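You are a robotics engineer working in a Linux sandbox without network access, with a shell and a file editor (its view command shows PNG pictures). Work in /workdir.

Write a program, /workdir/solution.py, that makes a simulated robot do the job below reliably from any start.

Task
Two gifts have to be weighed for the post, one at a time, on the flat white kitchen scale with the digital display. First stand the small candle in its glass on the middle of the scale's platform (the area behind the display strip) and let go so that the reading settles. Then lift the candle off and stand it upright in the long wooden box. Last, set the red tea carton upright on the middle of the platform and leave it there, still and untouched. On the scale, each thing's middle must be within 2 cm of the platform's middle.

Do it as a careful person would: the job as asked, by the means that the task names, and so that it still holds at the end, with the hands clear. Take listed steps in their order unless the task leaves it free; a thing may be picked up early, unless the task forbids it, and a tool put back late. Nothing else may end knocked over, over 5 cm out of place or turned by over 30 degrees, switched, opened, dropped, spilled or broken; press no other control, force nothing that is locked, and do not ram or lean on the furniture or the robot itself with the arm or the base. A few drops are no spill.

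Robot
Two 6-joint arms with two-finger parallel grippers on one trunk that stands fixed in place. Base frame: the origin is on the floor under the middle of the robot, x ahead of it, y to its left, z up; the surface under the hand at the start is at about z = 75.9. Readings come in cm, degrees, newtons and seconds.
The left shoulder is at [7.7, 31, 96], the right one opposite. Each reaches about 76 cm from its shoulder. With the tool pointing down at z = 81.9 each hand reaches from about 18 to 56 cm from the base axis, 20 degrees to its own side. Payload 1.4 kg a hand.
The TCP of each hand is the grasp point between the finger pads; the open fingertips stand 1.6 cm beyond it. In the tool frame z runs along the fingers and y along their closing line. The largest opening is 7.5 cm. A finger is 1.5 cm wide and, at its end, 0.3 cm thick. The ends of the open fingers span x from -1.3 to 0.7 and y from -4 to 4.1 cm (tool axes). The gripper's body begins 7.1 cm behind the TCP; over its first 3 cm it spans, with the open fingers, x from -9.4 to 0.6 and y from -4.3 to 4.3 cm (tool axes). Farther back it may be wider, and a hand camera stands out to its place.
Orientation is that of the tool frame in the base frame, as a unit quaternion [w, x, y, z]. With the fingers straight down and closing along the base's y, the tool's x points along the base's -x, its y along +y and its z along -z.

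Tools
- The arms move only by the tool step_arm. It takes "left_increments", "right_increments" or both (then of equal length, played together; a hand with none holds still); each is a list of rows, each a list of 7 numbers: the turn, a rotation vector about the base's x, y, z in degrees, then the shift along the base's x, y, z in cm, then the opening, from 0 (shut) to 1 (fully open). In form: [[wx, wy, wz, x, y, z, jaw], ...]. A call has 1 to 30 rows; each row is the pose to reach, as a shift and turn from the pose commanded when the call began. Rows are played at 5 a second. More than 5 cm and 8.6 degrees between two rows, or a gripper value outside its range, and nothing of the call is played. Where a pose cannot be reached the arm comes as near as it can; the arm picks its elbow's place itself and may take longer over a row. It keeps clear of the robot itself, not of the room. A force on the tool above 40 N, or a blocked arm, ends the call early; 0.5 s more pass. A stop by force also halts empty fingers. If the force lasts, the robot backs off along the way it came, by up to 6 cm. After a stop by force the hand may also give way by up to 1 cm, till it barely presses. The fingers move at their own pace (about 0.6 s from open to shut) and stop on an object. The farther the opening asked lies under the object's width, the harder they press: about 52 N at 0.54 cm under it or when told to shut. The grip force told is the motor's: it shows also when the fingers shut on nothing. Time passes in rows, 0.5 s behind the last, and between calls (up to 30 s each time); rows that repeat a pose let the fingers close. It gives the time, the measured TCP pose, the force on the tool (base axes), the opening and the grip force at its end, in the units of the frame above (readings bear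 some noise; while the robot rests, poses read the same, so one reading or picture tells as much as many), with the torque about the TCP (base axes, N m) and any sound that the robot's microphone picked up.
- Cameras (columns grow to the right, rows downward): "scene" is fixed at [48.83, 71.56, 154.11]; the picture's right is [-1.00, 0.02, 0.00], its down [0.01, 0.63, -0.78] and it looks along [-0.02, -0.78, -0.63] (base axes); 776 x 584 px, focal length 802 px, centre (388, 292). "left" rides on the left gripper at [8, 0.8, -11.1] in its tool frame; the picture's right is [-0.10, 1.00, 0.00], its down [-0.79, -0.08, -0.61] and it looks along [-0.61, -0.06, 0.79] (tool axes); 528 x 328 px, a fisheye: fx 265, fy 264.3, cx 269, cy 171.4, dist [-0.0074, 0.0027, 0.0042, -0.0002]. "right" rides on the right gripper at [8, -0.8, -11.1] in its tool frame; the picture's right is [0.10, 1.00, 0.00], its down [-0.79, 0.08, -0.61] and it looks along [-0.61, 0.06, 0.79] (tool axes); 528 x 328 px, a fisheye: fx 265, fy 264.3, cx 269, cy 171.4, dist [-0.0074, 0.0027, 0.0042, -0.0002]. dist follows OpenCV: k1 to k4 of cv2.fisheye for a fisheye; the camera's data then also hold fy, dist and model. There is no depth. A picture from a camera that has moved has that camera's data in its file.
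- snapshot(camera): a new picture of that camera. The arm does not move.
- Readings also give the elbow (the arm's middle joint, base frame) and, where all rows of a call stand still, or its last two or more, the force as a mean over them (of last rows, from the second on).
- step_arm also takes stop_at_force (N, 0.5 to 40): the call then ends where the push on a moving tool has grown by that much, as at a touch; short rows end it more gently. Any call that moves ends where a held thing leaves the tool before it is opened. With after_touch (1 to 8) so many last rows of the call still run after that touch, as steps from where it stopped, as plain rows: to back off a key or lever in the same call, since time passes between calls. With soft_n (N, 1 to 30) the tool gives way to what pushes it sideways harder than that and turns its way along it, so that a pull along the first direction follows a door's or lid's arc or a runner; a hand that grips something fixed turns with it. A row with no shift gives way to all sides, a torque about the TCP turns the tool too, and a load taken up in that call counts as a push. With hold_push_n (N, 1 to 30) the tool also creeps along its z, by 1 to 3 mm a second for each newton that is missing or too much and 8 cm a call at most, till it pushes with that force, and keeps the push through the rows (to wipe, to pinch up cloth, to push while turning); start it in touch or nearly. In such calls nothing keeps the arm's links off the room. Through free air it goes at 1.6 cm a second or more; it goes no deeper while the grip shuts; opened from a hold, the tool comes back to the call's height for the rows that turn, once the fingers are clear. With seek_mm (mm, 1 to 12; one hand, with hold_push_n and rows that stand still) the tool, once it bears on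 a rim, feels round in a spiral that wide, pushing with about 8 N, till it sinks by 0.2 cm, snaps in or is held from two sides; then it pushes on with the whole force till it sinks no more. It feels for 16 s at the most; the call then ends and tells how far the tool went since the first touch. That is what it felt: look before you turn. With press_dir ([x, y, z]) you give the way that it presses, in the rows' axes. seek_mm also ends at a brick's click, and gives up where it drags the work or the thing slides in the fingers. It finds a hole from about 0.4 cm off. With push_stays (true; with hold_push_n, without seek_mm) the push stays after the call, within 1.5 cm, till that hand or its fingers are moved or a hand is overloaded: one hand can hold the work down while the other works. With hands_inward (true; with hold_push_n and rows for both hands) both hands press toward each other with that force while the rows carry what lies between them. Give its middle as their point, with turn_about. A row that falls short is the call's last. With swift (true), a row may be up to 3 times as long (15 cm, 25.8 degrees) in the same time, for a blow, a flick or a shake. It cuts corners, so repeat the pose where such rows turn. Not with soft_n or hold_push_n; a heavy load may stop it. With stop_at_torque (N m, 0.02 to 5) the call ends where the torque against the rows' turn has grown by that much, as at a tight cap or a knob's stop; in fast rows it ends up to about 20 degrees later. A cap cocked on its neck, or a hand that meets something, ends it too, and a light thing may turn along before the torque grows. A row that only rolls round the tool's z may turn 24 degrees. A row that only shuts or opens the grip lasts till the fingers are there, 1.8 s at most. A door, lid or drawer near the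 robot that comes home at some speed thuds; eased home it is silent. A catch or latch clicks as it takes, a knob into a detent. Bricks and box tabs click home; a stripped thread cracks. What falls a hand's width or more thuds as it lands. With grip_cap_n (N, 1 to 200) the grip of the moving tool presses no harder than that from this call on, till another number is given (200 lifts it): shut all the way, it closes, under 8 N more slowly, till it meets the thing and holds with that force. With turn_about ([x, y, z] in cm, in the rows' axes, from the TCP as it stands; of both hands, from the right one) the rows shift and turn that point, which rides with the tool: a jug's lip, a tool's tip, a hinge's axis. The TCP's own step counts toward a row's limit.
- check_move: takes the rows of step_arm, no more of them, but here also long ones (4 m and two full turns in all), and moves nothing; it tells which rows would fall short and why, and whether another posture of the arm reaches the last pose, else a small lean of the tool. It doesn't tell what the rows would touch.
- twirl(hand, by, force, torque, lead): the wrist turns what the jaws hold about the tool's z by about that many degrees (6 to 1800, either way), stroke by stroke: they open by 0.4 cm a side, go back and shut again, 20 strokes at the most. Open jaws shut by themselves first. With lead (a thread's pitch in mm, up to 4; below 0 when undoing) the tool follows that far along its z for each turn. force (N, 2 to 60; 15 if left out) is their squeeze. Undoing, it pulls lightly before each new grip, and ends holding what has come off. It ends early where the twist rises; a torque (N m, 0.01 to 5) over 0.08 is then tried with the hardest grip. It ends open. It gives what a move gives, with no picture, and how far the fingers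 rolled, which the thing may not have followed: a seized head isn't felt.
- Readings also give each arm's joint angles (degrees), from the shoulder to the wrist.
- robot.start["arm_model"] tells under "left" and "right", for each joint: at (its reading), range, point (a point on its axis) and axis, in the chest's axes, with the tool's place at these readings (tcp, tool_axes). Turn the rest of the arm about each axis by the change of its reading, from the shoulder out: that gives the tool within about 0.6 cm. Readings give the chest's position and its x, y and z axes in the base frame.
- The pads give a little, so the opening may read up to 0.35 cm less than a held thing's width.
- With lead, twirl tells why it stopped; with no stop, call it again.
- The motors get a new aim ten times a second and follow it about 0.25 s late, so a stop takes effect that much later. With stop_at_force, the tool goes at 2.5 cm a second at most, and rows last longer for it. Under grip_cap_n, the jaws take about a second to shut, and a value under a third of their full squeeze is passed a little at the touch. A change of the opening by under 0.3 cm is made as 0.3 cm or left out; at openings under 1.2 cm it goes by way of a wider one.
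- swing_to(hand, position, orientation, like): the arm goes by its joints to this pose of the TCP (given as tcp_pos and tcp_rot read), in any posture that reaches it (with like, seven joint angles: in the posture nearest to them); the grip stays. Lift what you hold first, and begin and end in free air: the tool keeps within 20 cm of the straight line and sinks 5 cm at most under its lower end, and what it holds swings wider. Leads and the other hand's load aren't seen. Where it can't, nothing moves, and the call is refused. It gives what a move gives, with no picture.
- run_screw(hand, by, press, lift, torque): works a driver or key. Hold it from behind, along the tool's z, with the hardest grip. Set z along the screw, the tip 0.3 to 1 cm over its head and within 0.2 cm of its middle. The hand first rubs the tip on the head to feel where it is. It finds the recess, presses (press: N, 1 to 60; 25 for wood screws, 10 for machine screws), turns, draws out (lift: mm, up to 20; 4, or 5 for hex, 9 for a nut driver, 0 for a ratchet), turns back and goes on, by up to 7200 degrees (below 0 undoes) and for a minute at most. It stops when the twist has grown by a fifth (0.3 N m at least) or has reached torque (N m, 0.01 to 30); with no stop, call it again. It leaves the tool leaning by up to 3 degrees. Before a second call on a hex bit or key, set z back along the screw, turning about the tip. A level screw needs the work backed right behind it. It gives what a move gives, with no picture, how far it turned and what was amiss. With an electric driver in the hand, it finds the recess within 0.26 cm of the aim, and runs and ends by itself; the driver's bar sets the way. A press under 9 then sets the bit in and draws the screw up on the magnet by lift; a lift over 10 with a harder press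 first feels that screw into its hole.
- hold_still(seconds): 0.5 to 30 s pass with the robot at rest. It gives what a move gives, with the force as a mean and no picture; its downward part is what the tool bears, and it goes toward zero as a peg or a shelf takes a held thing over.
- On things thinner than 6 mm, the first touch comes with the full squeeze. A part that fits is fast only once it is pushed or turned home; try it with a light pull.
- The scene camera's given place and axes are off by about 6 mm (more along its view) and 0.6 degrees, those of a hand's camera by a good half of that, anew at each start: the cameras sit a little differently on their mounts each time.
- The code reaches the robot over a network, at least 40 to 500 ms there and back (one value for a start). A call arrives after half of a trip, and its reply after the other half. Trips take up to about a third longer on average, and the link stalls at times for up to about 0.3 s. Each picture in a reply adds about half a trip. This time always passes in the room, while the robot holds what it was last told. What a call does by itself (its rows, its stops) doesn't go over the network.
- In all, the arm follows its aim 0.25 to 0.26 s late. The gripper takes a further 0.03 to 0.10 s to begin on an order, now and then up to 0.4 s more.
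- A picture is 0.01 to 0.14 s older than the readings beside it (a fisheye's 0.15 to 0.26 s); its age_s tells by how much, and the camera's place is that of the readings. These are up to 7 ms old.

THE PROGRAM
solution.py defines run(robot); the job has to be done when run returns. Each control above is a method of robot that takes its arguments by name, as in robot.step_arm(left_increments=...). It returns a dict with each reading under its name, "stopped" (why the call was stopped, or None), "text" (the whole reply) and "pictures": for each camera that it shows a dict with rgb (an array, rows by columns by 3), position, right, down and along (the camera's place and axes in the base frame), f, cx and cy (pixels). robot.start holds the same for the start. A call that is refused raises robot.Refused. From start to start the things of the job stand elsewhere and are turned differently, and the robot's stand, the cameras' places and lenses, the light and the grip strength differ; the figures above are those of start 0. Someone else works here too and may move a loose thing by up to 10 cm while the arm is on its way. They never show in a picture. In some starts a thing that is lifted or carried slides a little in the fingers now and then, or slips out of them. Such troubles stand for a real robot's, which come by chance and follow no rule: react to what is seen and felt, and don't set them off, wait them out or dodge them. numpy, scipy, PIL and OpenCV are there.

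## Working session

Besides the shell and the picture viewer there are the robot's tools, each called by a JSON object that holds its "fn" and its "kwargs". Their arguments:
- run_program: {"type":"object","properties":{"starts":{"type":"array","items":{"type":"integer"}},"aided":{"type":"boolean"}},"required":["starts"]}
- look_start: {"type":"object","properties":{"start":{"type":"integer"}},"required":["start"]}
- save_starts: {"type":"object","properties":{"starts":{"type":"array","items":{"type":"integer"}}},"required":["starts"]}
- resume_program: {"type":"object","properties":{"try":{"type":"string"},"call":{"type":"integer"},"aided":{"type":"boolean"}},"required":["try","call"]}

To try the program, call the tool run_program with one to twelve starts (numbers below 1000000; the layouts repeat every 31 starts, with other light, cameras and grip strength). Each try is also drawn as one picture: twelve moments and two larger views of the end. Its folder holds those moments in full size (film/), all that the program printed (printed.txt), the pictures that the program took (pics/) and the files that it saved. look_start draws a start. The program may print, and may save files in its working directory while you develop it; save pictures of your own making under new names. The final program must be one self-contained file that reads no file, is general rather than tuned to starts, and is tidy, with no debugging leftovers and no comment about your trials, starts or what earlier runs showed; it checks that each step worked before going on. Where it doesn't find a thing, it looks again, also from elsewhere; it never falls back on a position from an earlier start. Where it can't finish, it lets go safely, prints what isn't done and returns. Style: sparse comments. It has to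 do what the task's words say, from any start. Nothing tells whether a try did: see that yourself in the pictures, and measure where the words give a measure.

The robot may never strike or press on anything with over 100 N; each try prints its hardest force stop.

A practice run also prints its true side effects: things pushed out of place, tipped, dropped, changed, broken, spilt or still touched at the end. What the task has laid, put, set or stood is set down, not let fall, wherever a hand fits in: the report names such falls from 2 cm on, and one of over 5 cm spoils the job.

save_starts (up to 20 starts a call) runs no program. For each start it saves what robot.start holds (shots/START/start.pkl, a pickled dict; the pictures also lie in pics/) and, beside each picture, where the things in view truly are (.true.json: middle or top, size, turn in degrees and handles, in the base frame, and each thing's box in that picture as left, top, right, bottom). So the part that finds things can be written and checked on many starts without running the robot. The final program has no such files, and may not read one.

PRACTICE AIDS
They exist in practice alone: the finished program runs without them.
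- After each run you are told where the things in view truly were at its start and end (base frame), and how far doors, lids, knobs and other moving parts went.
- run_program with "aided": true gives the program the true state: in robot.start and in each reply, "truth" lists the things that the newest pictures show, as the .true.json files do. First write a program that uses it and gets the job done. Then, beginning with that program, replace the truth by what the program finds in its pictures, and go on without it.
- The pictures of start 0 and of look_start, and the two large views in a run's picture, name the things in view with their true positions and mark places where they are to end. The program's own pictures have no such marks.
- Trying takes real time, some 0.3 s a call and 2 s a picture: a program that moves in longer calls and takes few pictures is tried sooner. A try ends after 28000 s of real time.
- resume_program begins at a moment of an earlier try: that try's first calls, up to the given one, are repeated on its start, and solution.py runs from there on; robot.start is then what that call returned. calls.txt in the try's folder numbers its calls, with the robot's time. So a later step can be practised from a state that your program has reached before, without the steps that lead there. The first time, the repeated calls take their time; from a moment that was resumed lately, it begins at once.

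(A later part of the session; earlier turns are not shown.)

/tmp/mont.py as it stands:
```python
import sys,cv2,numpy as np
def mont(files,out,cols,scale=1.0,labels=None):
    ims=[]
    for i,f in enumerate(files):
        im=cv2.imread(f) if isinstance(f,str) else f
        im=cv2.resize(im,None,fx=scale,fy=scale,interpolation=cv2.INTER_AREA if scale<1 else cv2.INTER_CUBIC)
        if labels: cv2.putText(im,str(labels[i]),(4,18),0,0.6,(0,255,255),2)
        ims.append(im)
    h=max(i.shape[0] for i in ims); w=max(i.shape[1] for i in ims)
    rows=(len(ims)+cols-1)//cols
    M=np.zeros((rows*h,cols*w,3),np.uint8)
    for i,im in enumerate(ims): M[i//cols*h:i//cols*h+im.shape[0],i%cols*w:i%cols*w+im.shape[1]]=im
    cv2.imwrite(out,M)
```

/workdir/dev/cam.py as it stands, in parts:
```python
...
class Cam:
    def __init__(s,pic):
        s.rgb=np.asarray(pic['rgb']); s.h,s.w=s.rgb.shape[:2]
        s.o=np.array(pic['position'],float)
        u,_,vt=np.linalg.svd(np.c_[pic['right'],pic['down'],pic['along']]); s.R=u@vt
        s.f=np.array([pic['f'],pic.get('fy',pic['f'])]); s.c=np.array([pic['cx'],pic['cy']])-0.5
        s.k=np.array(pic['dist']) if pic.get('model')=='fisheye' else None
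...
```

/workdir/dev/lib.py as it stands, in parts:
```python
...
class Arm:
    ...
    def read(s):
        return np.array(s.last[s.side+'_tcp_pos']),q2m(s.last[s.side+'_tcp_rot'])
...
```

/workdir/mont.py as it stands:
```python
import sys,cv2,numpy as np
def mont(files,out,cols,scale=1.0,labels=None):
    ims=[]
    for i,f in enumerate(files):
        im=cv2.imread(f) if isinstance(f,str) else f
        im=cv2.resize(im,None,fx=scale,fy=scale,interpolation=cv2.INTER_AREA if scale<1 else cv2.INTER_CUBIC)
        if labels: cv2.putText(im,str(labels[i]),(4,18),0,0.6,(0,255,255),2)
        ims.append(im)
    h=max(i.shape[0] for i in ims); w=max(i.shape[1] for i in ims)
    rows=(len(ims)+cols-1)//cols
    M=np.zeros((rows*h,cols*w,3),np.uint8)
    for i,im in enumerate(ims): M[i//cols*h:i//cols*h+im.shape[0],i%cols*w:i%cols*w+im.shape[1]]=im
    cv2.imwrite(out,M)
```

View /tmp/v/a.png

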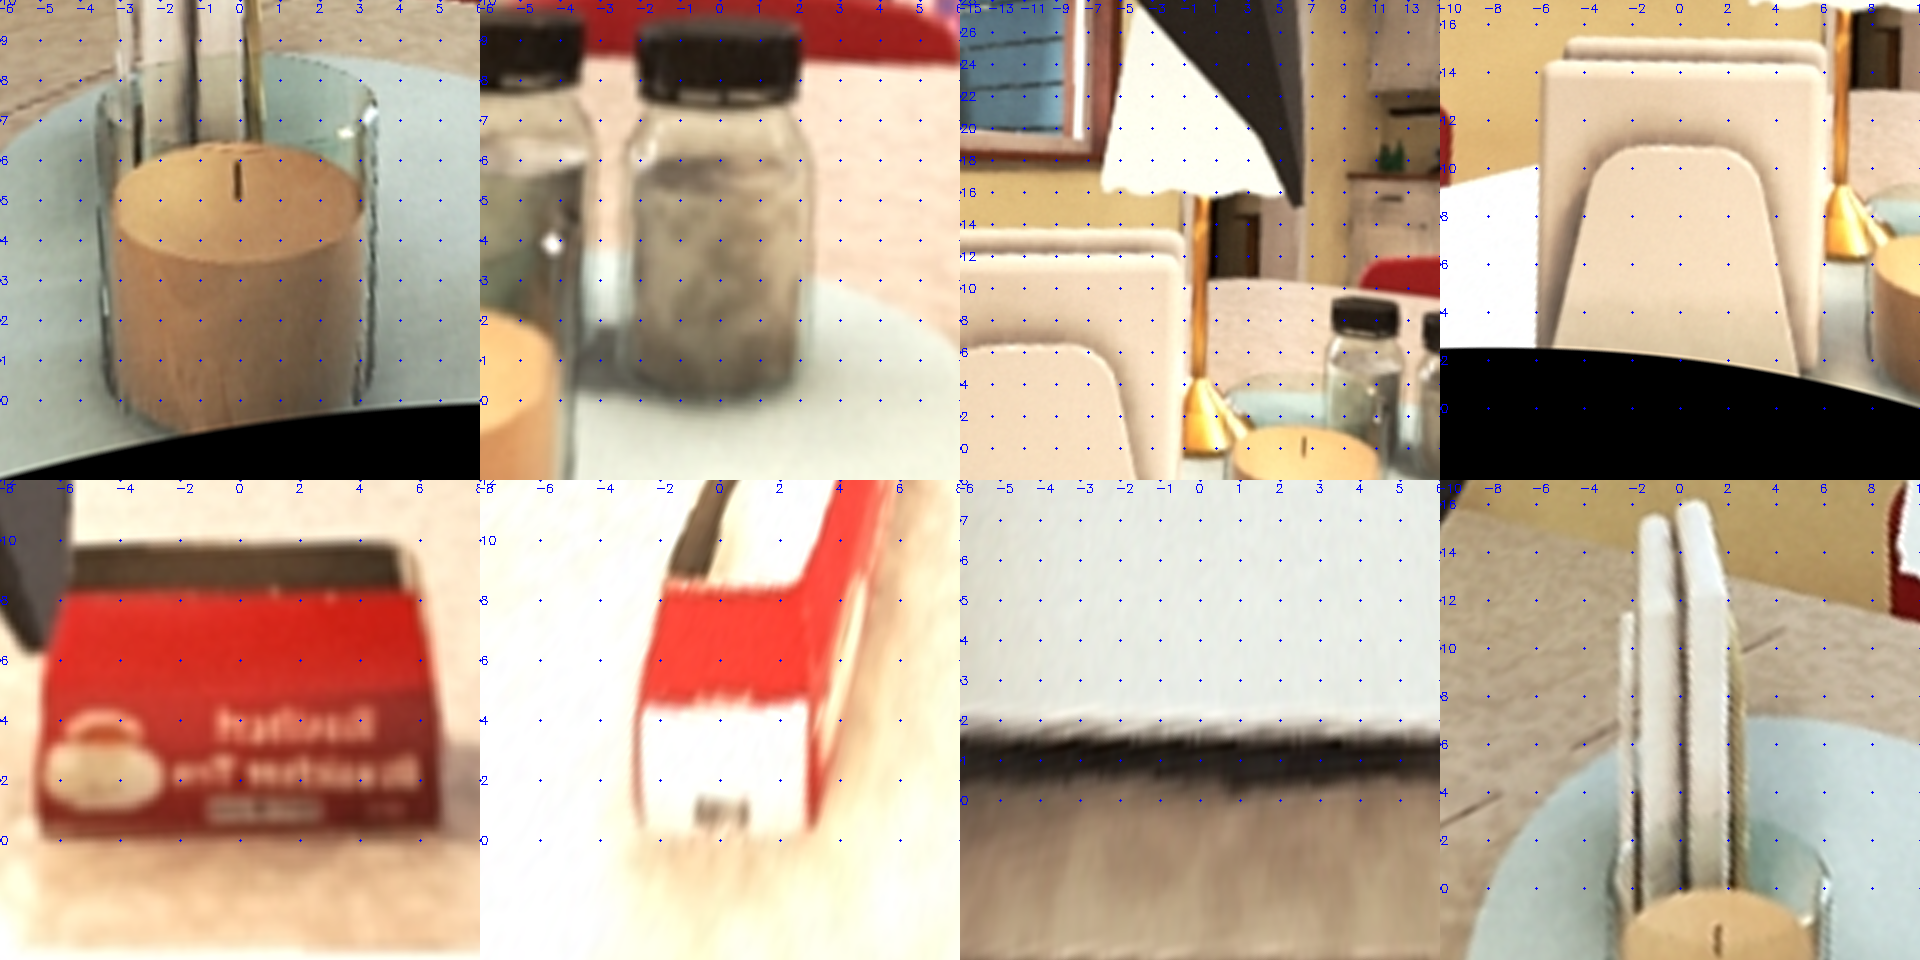

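```bash
mkdir -p /workdir/src && cd /workdir/src && cat > a_geometry.py <<'E'
"""Weigh the candle, stand it in the wooden box, then leave the tea carton on the scale.

Lengths are in cm and angles in degrees, in the robot's base frame. Things are found by fitting
their outlines to the pictures; the same fits calibrate the cameras and the arms' joints.
"""
import copy
import itertools
from dataclasses import dataclass

import cv2
import numpy as np
from scipy.spatial.transform import Rotation

TABLE = 76.0
UP = np.array([0.0, 0.0, 1.0])
SIDES = {"left": 1, "right": -1}
FULL_OPENING = 7.5


class Trouble(Exception):
    """A step cannot be done."""


# ---------------------------------------------------------------- geometry

def length(v):
    return np.sqrt(np.sum(np.square(v), axis=-1))


def unit(v):
    v = np.asarray(v, float)
    return v / (length(v)[..., None] + 1e-12)


def turn(rotvec):
    return cv2.Rodrigues(np.radians(np.asarray(rotvec, float)))[0]


def turn_between(start, end):
    return Rotation.from_matrix(end @ start.T).as_rotvec(degrees=True)


def about_z(angle):
    c, s = np.cos(np.radians(angle)), np.sin(np.radians(angle))
    return np.array([[c, -s, 0], [s, c, 0], [0, 0, 1]])


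def bearing(v):
    return float(np.degrees(np.arctan2(v[1], v[0])))


def wrap(angle, period=360):
    return (angle + period / 2) % period - period / 2


def square_grid(reach, step):
    ticks = np.arange(-(reach // step), reach // step + 1) * step
    return np.array(list(itertools.product(ticks, ticks)))


@dataclass
class Pose:
    pos: np.ndarray
    rot: np.ndarray

    def __matmul__(self, other):
        return Pose(self.pos + self.rot @ other.pos, self.rot @ other.rot)

    def inverse(self):
        return Pose(-self.pos @ self.rot, self.rot.T)

    def place(self, points):
        return np.asarray(points, float) @ self.rot.T + self.pos

    def local(self, points):
        return (np.asarray(points, float) - self.pos) @ self.rot

    def shifted(self, by):
        return Pose(self.pos + by, self.rot)

    def toward(self, other, share):
        return Pose(self.pos + share * (other.pos - self.pos),
                    turn(share * turn_between(self.rot, other.rot)) @ self.rot)


def upright(x, y, z, yaw=0.0):
    return Pose(np.array([x, y, z], float), about_z(yaw))


def tool_pose(pos, yaw, pitch):
    """Fingers raised by pitch from straight down, toward the bearing yaw; closing line level."""
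    return Pose(np.array(pos, float), about_z(yaw) @ turn([0, 180 - pitch, 0]))


@dataclass(frozen=True)
class Block:
    """An upright solid with rounded corners, in its thing's frame."""
    half_x: float
    half_y: float
    corner: float
    low: float
    high: float
    x: float = 0.0
    y: float = 0.0

    def distance(self, p):
        dx = np.abs(p[..., 0] - self.x) - self.half_x + self.corner
        dy = np.abs(p[..., 1] - self.y) - self.half_y + self.corner
        side = np.hypot(np.maximum(dx, 0), np.maximum(dy, 0)) + np.minimum(np.maximum(dx, dy), 0) - self.corner
        over = np.maximum(p[..., 2] - self.high, self.low - p[..., 2])
        return np.hypot(np.maximum(side, 0), np.maximum(over, 0)) + np.minimum(np.maximum(side, over), 0)

    def corners(self):
        angles = np.radians(np.arange(15, 360, 30))
        c, s = np.cos(angles), np.sin(angles)
        ring = np.c_[self.x + np.sign(c) * (self.half_x - self.corner) + c * self.corner,
                     self.y + np.sign(s) * (self.half_y - self.corner) + s * self.corner]
        return np.array([[*xy, z] for z in (self.low, self.high) for xy in ring])


def drum(radius, low, high):
    return Block(radius, radius, radius, low, high)


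E
cat > b_shapes.py <<'E'
# ---------------------------------------------------------------- what the things look like
# An outline has one row per edge point: place, direction, a point on its inner side, and the
# Lab colour direction in which the inner side differs from the outer (zeros: any).

ANY = (0, 0, 0)
WHITER = (1.0, 0, -0.7)
DARKER = (-1.0, 0, 0)
LIGHTER = (1.0, 0, 0)
GREENER = (-0.5, -1.0, 0.7)
REDDER = (0, 1.0, 0)
YELLOWER = (0, 0.2, 1.0)
WAXIER = (0, 0.8, 1.5)
BLUER = (0.2, -0.8, -1.2)


def edge_rows(points, directions, inside, tint):
    rows = np.empty((len(points), 12))
    rows[:, :3], rows[:, 3:6], rows[:, 6:9], rows[:, 9:] = points, unit(directions), inside, tint
    return rows


def line(a, b, inside, tint, step=0.8):
    a, b = np.array(a, float), np.array(b, float)
    count = max(2, round(length(b - a) / step))
    return edge_rows(a + np.outer((np.arange(count) + 0.5) / count, b - a), b - a, inside, tint)


def arc(centre, rx, ry, start, end, count, inside, tint):
    a = np.radians(start + (end - start) * (np.arange(count) + 0.5) / count)
    return edge_rows(np.c_[rx * np.cos(a), ry * np.sin(a), 0 * a] + centre,
                     np.c_[-rx * np.sin(a), ry * np.cos(a), 0 * a], inside, tint)


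def panel(centre, half_x, half_y, corner, tint, step=0.8):
    parts = []
    for k in range(4):
        rot = about_z(90 * k)
        out, wide = (half_x, half_y) if k % 2 == 0 else (half_y, half_x)
        parts.append(line(centre + rot @ [out, corner - wide, 0], centre + rot @ [out, wide - corner, 0],
                          centre, tint, step))
        if corner:
            parts.append(arc(centre + rot @ [out - corner, wide - corner, 0], corner, corner,
                             90 * k, 90 * k + 90, 4, centre, tint))
    return np.vstack(parts)


def prism(eye, rings, tint, near_top=ANY, far_top=ANY, foot=(None, None), step=0.8):
    """Edges in view of a stack of rectangles, each (half length, half width, height)."""
    v = np.array([[[x, y, z], [-x, y, z], [-x, -y, z], [x, -y, z]] for x, y, z in rings])
    normals = np.cross(np.roll(v, -1, 1)[:-1] - v[:-1], v[1:] - v[:-1])
    facing = np.sum(normals * (eye - v[:-1]), -1) > 0
    middle = v.mean((0, 1))
    parts = []
    for i in range(4):
        j = (i + 1) % 4
        if facing[0, i]:
            parts.append(line(v[0, i], v[0, j], v[1].mean(0), foot[i % 2] or tint, step))
        if facing[-1, i]:
            parts.append(line(v[-1, i], v[-1, j], (v[-2, i] + v[-2, j]) / 2, near_top, step))
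        elif eye[2] > v[-1, 0, 2]:
            parts.append(line(v[-1, i], v[-1, j], middle, far_top, step))
        for k in range(len(v) - 1):
            if facing[k, i] != facing[k, i - 1]:
                parts.append(line(v[k, i], v[k + 1, i], middle, tint, step))
            if k and facing[k, i] != facing[k - 1, i]:
                parts.append(line(v[k, i], v[k, j], middle, tint, step))
    return np.vstack(parts) if parts else np.empty((0, 12))


def cone(eye, low, high, tint, crease=None, count=10):
    """Silhouette of a round solid between two rings, each (radius, height)."""
    (r0, z0), (r1, z1) = low, high
    radius_at_eye = r0 + (r1 - r0) * (eye[2] - z0) / (z1 - z0)
    half = np.degrees(np.arccos(np.clip(radius_at_eye / (length(eye[:2]) + 1e-6), -0.97, 0.97)))
    near = bearing(eye)
    middle = UP * (z0 + z1) / 2
    parts = [arc(UP * z0, r0, r0, near - half, near + half, count, middle, tint)]
    if eye[2] > z1:
        parts.append(arc(UP * z1, r1, r1, near + half, near + 360 - half, count, middle, tint))
    if eye[2] <= z1 or crease:
        inside, side_tint = (middle, tint) if eye[2] <= z1 else (UP * z1, crease)
        parts.append(arc(UP * z1, r1, r1, near - half, near + half, count, inside, side_tint))
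    for angle in (near - half, near + half):
        out = about_z(angle)[:, 0]
        parts.append(line(out * r0 + UP * z0, out * r1 + UP * z1, middle, tint, 5 / count))
    return np.vstack(parts)


SCALE_HEIGHT = 1.8
PLATFORM_MIDDLE = (0, 1.8, SCALE_HEIGHT)
BOX_FLOOR, BOX_HEIGHT, BOX_INSIDE = 0.7, 9.0, (12.3, 6.3)
TRAY_HEIGHT, TRAY_AXES = 0.8, (21.3, 14.2)
CANDLE_RADIUS, CANDLE_HEIGHT = 3.5, 6.6
CARTON_WIDTH, CARTON_HEIGHT = 6.6, 7.8
SCALE_FACE = np.vstack([panel(UP * D['sz'], D['sx'], D['sy'], D['sr'], WHITER),
                        panel(np.array([0, D['dy'], 1.8]), D['dw'], D['dh'], 0, GREENER, 0.6),
                        arc([5.5, -8.6, 2.0], 0.95, 0.95, 0, 360, 12, [5.5, -8.6, 2.0], DARKER)])
TRAY_EDGE = arc(UP * D['oz'], D['ox'], D['oy'], 0, 360, 64, UP * 0.7, BLUER)


def box_outline(eye):
    return prism(eye, [(D['bx'], D['by'], 0), (D['bx'], D['by'], D['bz'])], YELLOWER, far_top=YELLOWER, step=1.0)


def carton_outline(eye):
    return prism(eye, [(D['t0x'], D['t0y'], 0), (D['t1x'], D['t1y'], D['t1z']), (D['t2x'], D['t2y'], D['t2z'])], REDDER, near_top=REDDER,
                 foot=(REDDER, ANY), step=0.6)


def candle_outline(eye):
    return cone(eye, (D['w0r'], D['w0']), (D['w1r'], D['w1']), WAXIER, crease=LIGHTER, count=12)


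def shaker_outline(eye):
    return cone(eye, (D['cr'], D['c0']), (D['cr'], D['c1']), DARKER, count=8)


def lamp_outline(eye):
    return np.vstack([cone(eye, (D['lr'], D['l0']), (0.6, D['l1']), WAXIER),
                      cone(eye, (D['h0r'], D['h0']), (D['h1r'], D['h1']), WHITER, count=6)])


def napkins_outline(eye):
    parts = [prism(eye, [(D['nx'], D['ny'], 0.6), (D['nx'], D['ny'], D['nz'])], ANY)]
    if abs(eye[1]) > 4:
        y = np.sign(eye[1]) * 2.3
        plate = [(-4.9, y, 0.2), (-3.4, y, 8.6), (-2, y, 10), (2, y, 10), (3.4, y, 8.6), (4.9, y, 0.2)]
        parts += [line(a, b, (0, y, 5), ANY) for a, b in zip(plate, plate[1:])]
    return np.vstack(parts)


@dataclass(frozen=True)
class Kind:
    outline: object
    blocks: tuple
    period: int
    colour: str
    colour_at: tuple
    least_fit: float


BOX_WALLS = tuple(Block(13, 0.35, 0, 0, BOX_HEIGHT, y=y) for y in (-6.65, 6.65)) + \
    tuple(Block(0.35, 7, 0, 0, BOX_HEIGHT, x=x) for x in (-12.65, 12.65))
SHAKER = Kind(shaker_outline, (drum(2.4, 0, 8.5),), 0, "black", (0, 0, 7.9), 0.5)
KINDS = {
    "scale": Kind(lambda eye: SCALE_FACE, (Block(8.5, 11, 2, 0, SCALE_HEIGHT),), 360, "white", (0, -3, 1.8), 0.4),
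    "box": Kind(box_outline, BOX_WALLS + (Block(13, 7, 0, 0, BOX_FLOOR),), 180, "wood", (0, 0, 5), 0.4),
    "carton": Kind(carton_outline, (Block(7, 3.3, 0, 0, CARTON_HEIGHT),), 180, "red", (0, 0, 4), 0.4),
    "tray": Kind(lambda eye: TRAY_EDGE, (Block(*TRAY_AXES, 14, 0, TRAY_HEIGHT),), 180, "", (0, 0, 0), 0.3),
    "candle": Kind(candle_outline, (drum(CANDLE_RADIUS, 0, CANDLE_HEIGHT),), 0, "wax", (0, 0, 2.5), 0.35),
    "shaker": SHAKER,
    "second shaker": SHAKER,
    "lamp": Kind(lamp_outline, (drum(4.2, 0, 2.5), drum(0.6, 0, 16), drum(5.8, 15.5, 26)), 0, "", (0, 0, 0), 0.35),
    "napkins": Kind(napkins_outline, (Block(6, 1.7, 0.7, 0, 13.9), Block(5, 2.4, 0, 0, 10)), 180, "", (0, 0, 0), 0.3),
}


E
cat > c_camera.py <<'E'
# ---------------------------------------------------------------- pictures

def sample(image, uv):
    flat = np.asarray(uv, np.float32).reshape(-1, 2)
    padded = np.vstack([flat, np.zeros((-len(flat) % 512, 2), np.float32)]).reshape(-1, 512, 2)
    values = cv2.remap(image, padded, None, cv2.INTER_LINEAR, borderMode=cv2.BORDER_CONSTANT)
    return values.reshape(-1, *image.shape[2:])[:len(flat)].reshape(*np.shape(uv)[:-1], *image.shape[2:])


class View:
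    """A picture, the camera's pose, and which of its pixels the robot leaves free."""

    def __init__(self, name, picture):
        self.name = name
        self.rgb = np.asarray(picture["rgb"], np.uint8)
        self.lab = cv2.cvtColor(self.rgb.astype(np.float32) / 255, cv2.COLOR_RGB2Lab)
        u, _, vt = np.linalg.svd(np.c_[picture["right"], picture["down"], picture["along"]])
        self.given = self.pose = Pose(np.array(picture["position"], float), u @ vt)
        self.focal = np.array([picture["f"], picture.get("fy", picture["f"])])
        self.centre = np.array([picture["cx"], picture["cy"]]) - 0.5
        self.lens = np.r_[picture["dist"][::-1], 1] if picture.get("model") == "fisheye" else None
        self.free = np.zeros(self.rgb.shape[:2], np.uint8)
        self.free[3:-3, 3:-3] = 1
        if self.lens is not None:
            rows, cols = np.indices(self.free.shape)
            self.free[np.hypot(cols - self.centre[0], rows - self.centre[1]) > 0.98 * self.focal[0]] = 0
        self.cache = {}

    def posed(self, pose):
        other = copy.copy(self)
        other.pose = pose
        return other

    def project(self, points):
        q = self.pose.local(points)
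        if self.lens is None:
            return q[..., :2] / np.maximum(q[..., 2:], 1e-2) * self.focal + self.centre
        off_axis = length(q[..., :2]) + 1e-9
        angle = np.arctan2(off_axis, q[..., 2])
        bent = angle * np.polyval(self.lens, np.minimum(angle, 1.5) ** 2)
        return q[..., :2] * (bent / off_axis)[..., None] * self.focal + self.centre

    def slopes(self, points):
        """Pixels per cm along each base axis: points by 2 by 3."""
        uv = self.project(points)
        return np.stack([(self.project(points + 0.01 * e) - uv) / 0.01 for e in np.eye(3)], -1)

    def pixels_per_cm(self, point):
        return self.focal[0] / length(point - self.pose.pos)

    def cover(self, mask, corners, margin=0):
        """Clear the pixels of a convex solid."""
        corners = corners[self.pose.local(corners)[:, 2] > 0.5]
        if len(corners) > 2:
            hull = cv2.convexHull(np.clip(self.project(corners), -4000, 4000).round().astype(np.int32))
            cv2.fillConvexPoly(mask, hull, 0)
            if margin:
                cv2.polylines(mask, [hull], True, 0, 2 * margin)

    def edges(self, rows):
        """Pixels and outward normals of an outline."""
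        uv = self.project(rows[:, :3])
        along = unit(self.project(rows[:, :3] + 0.05 * rows[:, 3:6]) - uv)
        normal = np.c_[-along[:, 1], along[:, 0]]
        normal[np.sum(normal * (uv - self.project(rows[:, 6:9])), -1) < 0] *= -1
        return uv, normal

    def contrast(self, uv, normal, tint, blur):
        """Height of the colour step across each edge point, in Lab units."""
        blur = float(np.clip(2 ** (round(2 * np.log2(blur)) / 2), 1, 11))
        if blur not in self.cache:
            soft = cv2.GaussianBlur(self.lab, (0, 0), blur) * (blur * 2.5 / 8)
            self.cache[blur] = cv2.Sobel(soft, -1, 1, 0), cv2.Sobel(soft, -1, 0, 1)
        gx, gy = (sample(g, uv) for g in self.cache[blur])
        nx, ny = normal[..., :1].astype(np.float32), normal[..., 1:].astype(np.float32)
        across, along = gx * nx + gy * ny, gy * nx - gx * ny
        tint = tint.astype(np.float32)
        signed = -np.sum(across * tint, -1) - np.abs(np.sum(along * tint, -1))
        return np.maximum(np.where(tint.any(-1), signed, length(across) - length(along)), 0)

    def colour(self, name):
        """Mask of the pixels that may have this colour."""
        if name not in self.cache:
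            light, a, b = cv2.split(cv2.GaussianBlur(self.lab, (0, 0), 1.5))
            chroma, hue = np.hypot(a, b), np.degrees(np.arctan2(b, a))
            self.cache[name] = {
                "white": (light > 45) & (chroma < 22),
                "wood": (chroma > 20) & (hue > 50) & (hue < 108),
                "red": (chroma > 25) & (hue > 10) & (hue < 52),
                "wax": (light > 30) & (chroma > 7) & (chroma < 55) & (hue > 40) & (hue < 115),
                "black": light < 50,
            }[name].astype(np.float32)
        return self.cache[name]


def sureness(contrast):
    return contrast / (contrast + 6)


E
cat > d_kin.py <<'E'
# ---------------------------------------------------------------- the arms' build

class Chain:
    """Kinematics of one arm, from the robot's own arm model."""

    def __init__(self, start, side):
        model = start["arm_model"][side]
        chest = Pose(np.array(start["chest position"], float), np.array(start["chest axes"], float).T)
        self.joints = [i for i, axis in enumerate(model["axis"]) if any(axis)]
        self.at = np.array(model["at"])[self.joints]
        self.low, self.high = np.array(model["range"])[self.joints].T
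        self.axes = unit(np.array(model["axis"])[self.joints] @ chest.rot.T)
        self.points = chest.place(np.array(model["point"])[self.joints])
        u, _, vt = np.linalg.svd(np.array(model["tool_axes"]).T)
        self.tool = chest @ Pose(np.array(model["tcp"], float), u @ vt)

        tool, _, p = self.frames([0, 0, 0, 90, 90, 0] if False else [0, 0, 90, 0, 90, 0])
        self.base = np.array([*p[0, :2], p[1, 2]])
        self.sign = np.sign(self.axes[0, 2])
        self.shoulder_out, self.upper_arm = p[1, 0] - p[0, 0], p[2, 2] - p[1, 2]
        forearm = (p[3] - p[2])[::2]
        self.forearm, self.forearm_bend = length(forearm), np.radians(bearing(forearm))
        self.wrist_link = p[4, 0] - p[3, 0]
        self.wrist = tool.local(p[3] + [self.wrist_link, 0, 0])

    def frames(self, q):
        """Tool pose, joint axes and a point on each axis."""
        moved = Pose(np.zeros(3), np.eye(3))
        axes, points = [], []
        for axis, point, angle in zip(self.axes, self.points, q - self.at):
            axes.append(moved.rot @ axis)
            points.append(moved.place(point))
            rot = turn(axis * angle)
            moved = moved @ Pose(point - rot @ point, rot)
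        return moved @ self.tool, np.array(axes), np.array(points)

    def forward(self, q):
        return self.frames(q)[0]

    def inverse(self, pose):
        """Joint angles with the elbow up, and the reach to spare."""
        wrist = pose.place(self.wrist) - self.base
        azimuth = np.arctan2(wrist[1], wrist[0])
        out = np.array([np.cos(azimuth), np.sin(azimuth), 0])
        across = np.array([-out[1], out[0], 0])
        x, _, z = pose.rot.T
        dip = np.arctan2(z @ out, z[2]) % (2 * np.pi)
        r = wrist @ out - self.shoulder_out - self.wrist_link * np.sin(dip)
        h = wrist[2] - self.wrist_link * np.cos(dip)
        a, b = self.upper_arm, self.forearm
        elbow = np.arccos(np.clip((r * r + h * h - a * a - b * b) / (2 * a * b), -1, 1))
        shoulder = np.arctan2(r, h) - np.arctan2(b * np.sin(elbow), a + b * np.cos(elbow))
        elbow += self.forearm_bend
        unrolled = np.cos(dip) * out - np.sin(dip) * UP
        roll = np.arctan2(-unrolled @ pose.rot[:, 1], unrolled @ x)
        swing = np.arcsin(np.clip(z @ across, -1, 1))
        q = [self.sign * azimuth, shoulder, elbow, dip - shoulder - elbow,
             np.pi / 2 - self.sign * swing, self.sign * roll]
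        return np.degrees(q), a + b - np.hypot(r, h)

    def room(self, q):
        """Degrees left to the nearest joint limit."""
        return min((q - self.low).min(), (self.high - q).min())


# A finger by slices along the tool's z: (z, x of its far edge, thickness).
FINGER = np.array([(1.6, -0.5, 0.3), (0, -2.3, 0.8), (-2, -4.5, 1.5), (-3.5, -7, 2.4), (-3.9, -9.4, 2.7), (-5.5, -9.4, 2.7)])
FINGER_BACK = 0.65


def hand_solids(opening):
    """Corners of the hand's convex parts, in the tool frame."""
    solids = [np.array([(x, sign * (opening / 2 + y), z) for z, far, thick in pair
                        for x in (far, FINGER_BACK) for y in (0, thick)])
              for sign in (-1, 1) for pair in zip(FINGER, FINGER[1:])]
    wide = max(4.4, opening / 2 + 2.7)
    solids += [np.array(list(itertools.product((x0, x1), (-y, y), (z0, z1)))) for x0, x1, y, z0, z1 in
               ((-9.4, 0.65, wide, -6.2, -5.0), (-9.4, 0.65, 4.4, -7.5, -6), (-7.3, -1.5, 2.9, -24, -7),
                (-13.5, -7, 3.6, -20.5, -13), (-2, 8, 0.8, -12, -10.8), (7.1, 10.1, 1.6, -13.4, -10.4))]
    return solids


def hand_balls(opening):
    """The hand as balls (x, y, z, radius) in the tool frame."""
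    balls = []
    for z in np.arange(1.6, -5.6, -0.7):
        far, thick = (np.interp(-z, -FINGER[:, 0], FINGER[:, k]) for k in (1, 2))
        balls += [(x, sign * (opening / 2 + y), z, 0) for sign in (-1, 1) for y in (0, thick)
                  for x in np.linspace(FINGER_BACK, far, 2 + int(-far / 2))]
    balls += itertools.product((0.6, -4.4, -9.4), np.linspace(-4.3, 4.3, 7), (-5.3, -7.3), [0])
    balls += [(-4.4, 0, z, 2.9) for z in np.arange(-10, -19, -2.0)] + [(-10, 0, -16.6, 4.5)]
    balls += [(x, 0, -11.4, 1.0) for x in np.arange(-1, 8, 1.2)] + [(8.6, 0, -11.9, 1.8)]
    return np.array(balls, float)


E
sed -i 's/\[0, 0, 0, 90, 90, 0\] if False else //' d_kin.py
cat > /workdir/dev/dims.py <<'E'
D=dict(sz=1.7,sx=8.5,sy=11,sr=2.0,dy=-8.7,dw=3,dh=1.15,oz=.7,ox=21.3,oy=14.2,bx=13,by=7,bz=9,t0x=6.9,t0y=3.2,t1x=6.8,t1y=3.2,t1z=5,t2x=6.2,t2y=2.5,t2z=7.8,
 w0r=3.1,w1r=3.1,w0=.4,w1=4.2,cr=2.1,c0=7.0,c1=8.5,lr=4.2,l0=.3,l1=3.5,h0r=5.7,h0=15.6,h1r=4.2,h1=26,nx=5.8,ny=1.6,nz=13.4)
E
cat > /workdir/dev/new.py <<'E'
import sys,pickle,json,glob,os,time; sys.path.insert(0,'/workdir')
from mont import mont
exec(open('/workdir/dev/dims.py').read())
for _f in sorted(glob.glob('/workdir/src/*.py')): exec(compile(open(_f).read(),_f,'exec'))
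np.set_printoptions(precision=2,suppress=True,linewidth=170)
def start_of(s): return pickle.load(open(f'/workdir/shots/{s}/start.pkl','rb'))
def log_of(run): return pickle.load(open(f'/workdir/runs/{run}/log.pkl','rb'))
NAMES={'jar candle':'candle','tea box':'carton','peg box':'box','kitchen scale':'scale','oval tray':'tray','table pepper shaker':'shaker','table salt shaker':'second shaker','battery table lamp':'lamp','napkin holder':'napkins'}
def true_things(truth,complete=True):
    W={}
    for t in truth:
        if t['name'] in NAMES and 'centre' in t: W[NAMES[t['name']]]=np.array([*t['centre'][:2],t['yaw']])
    for t in truth:
        if t['name']=='peg box' and 'top' in t: W.setdefault('box',np.array([*t['top'][:2],t['yaw']]))
    if complete:
        c=W['candle']; R=about_z(c[2]+135)[:2,:2]
        for n,p in {'tray':(79.2,10.6,-85),'shaker':(78.3,-3.7,-135),'second shaker':(83.1,-.3,-135),'lamp':(86.3,9.2,-135),'napkins':(73.5,19.1,-95)}.items():
            W.setdefault(n,np.r_[c[:2]+R@(np.array(p[:2])-[73.3,7.6]),p[2]+c[2]+135])
    return W
def shot_truth(s): return true_things([t for c in ('scene','left','right') for t in json.load(open(f'/workdir/shots/{s}/pics/000_{c}.true.json'))['things']])
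E
cd /workdir/dev; python3 -c "
exec(open('new.py').read())
d=start_of(0)
for side in SIDES:
  k=Chain(d,side)
  for q in ([10,20,80,30,100,20],[-30,50,40,30,60,-70],[-30,50,60,70,120,100]):
    print(q,k.inverse(k.forward(np.array(q))))
print(len(hand_balls(7.5)),tool_pose([0,0,0],0,45).rot)
"
```

```text
[10, 20, 80, 30, 100, 20] (array([  9.99,  19.99,  80.02,  30.  , 100.01,  20.  ]), np.float64(8.388447941613435))
[-30, 50, 40, 30, 60, -70] (array([-30.01,  50.  ,  39.98,  30.02,  60.01, -70.  ]), np.float64(1.345517715249784))
[-30, 50, 60, 70, 120, 100] (array([-30.01,  49.98,  60.02,  70.  , 120.01, 100.01]), np.float64(4.1493668123827945))
[10, 20, 80, 30, 100, 20] (array([ 10.01,  20.  ,  80.  ,  30.01, 100.  ,  20.  ]), np.float64(8.383708496636586))
[-30, 50, 40, 30, 60, -70] (array([-30.  ,  50.01,  39.98,  30.02,  59.99, -70.01]), np.float64(1.345116993118694))
[-30, 50, 60, 70, 120, 100] (array([-29.99,  50.03,  59.94,  70.04, 120.  , 100.  ]), np.float64(4.1346119101305305))
233 [[-0.71  0.    0.71]
 [ 0.    1.    0.  ]
 [-0.71  0.   -0.71]]
```

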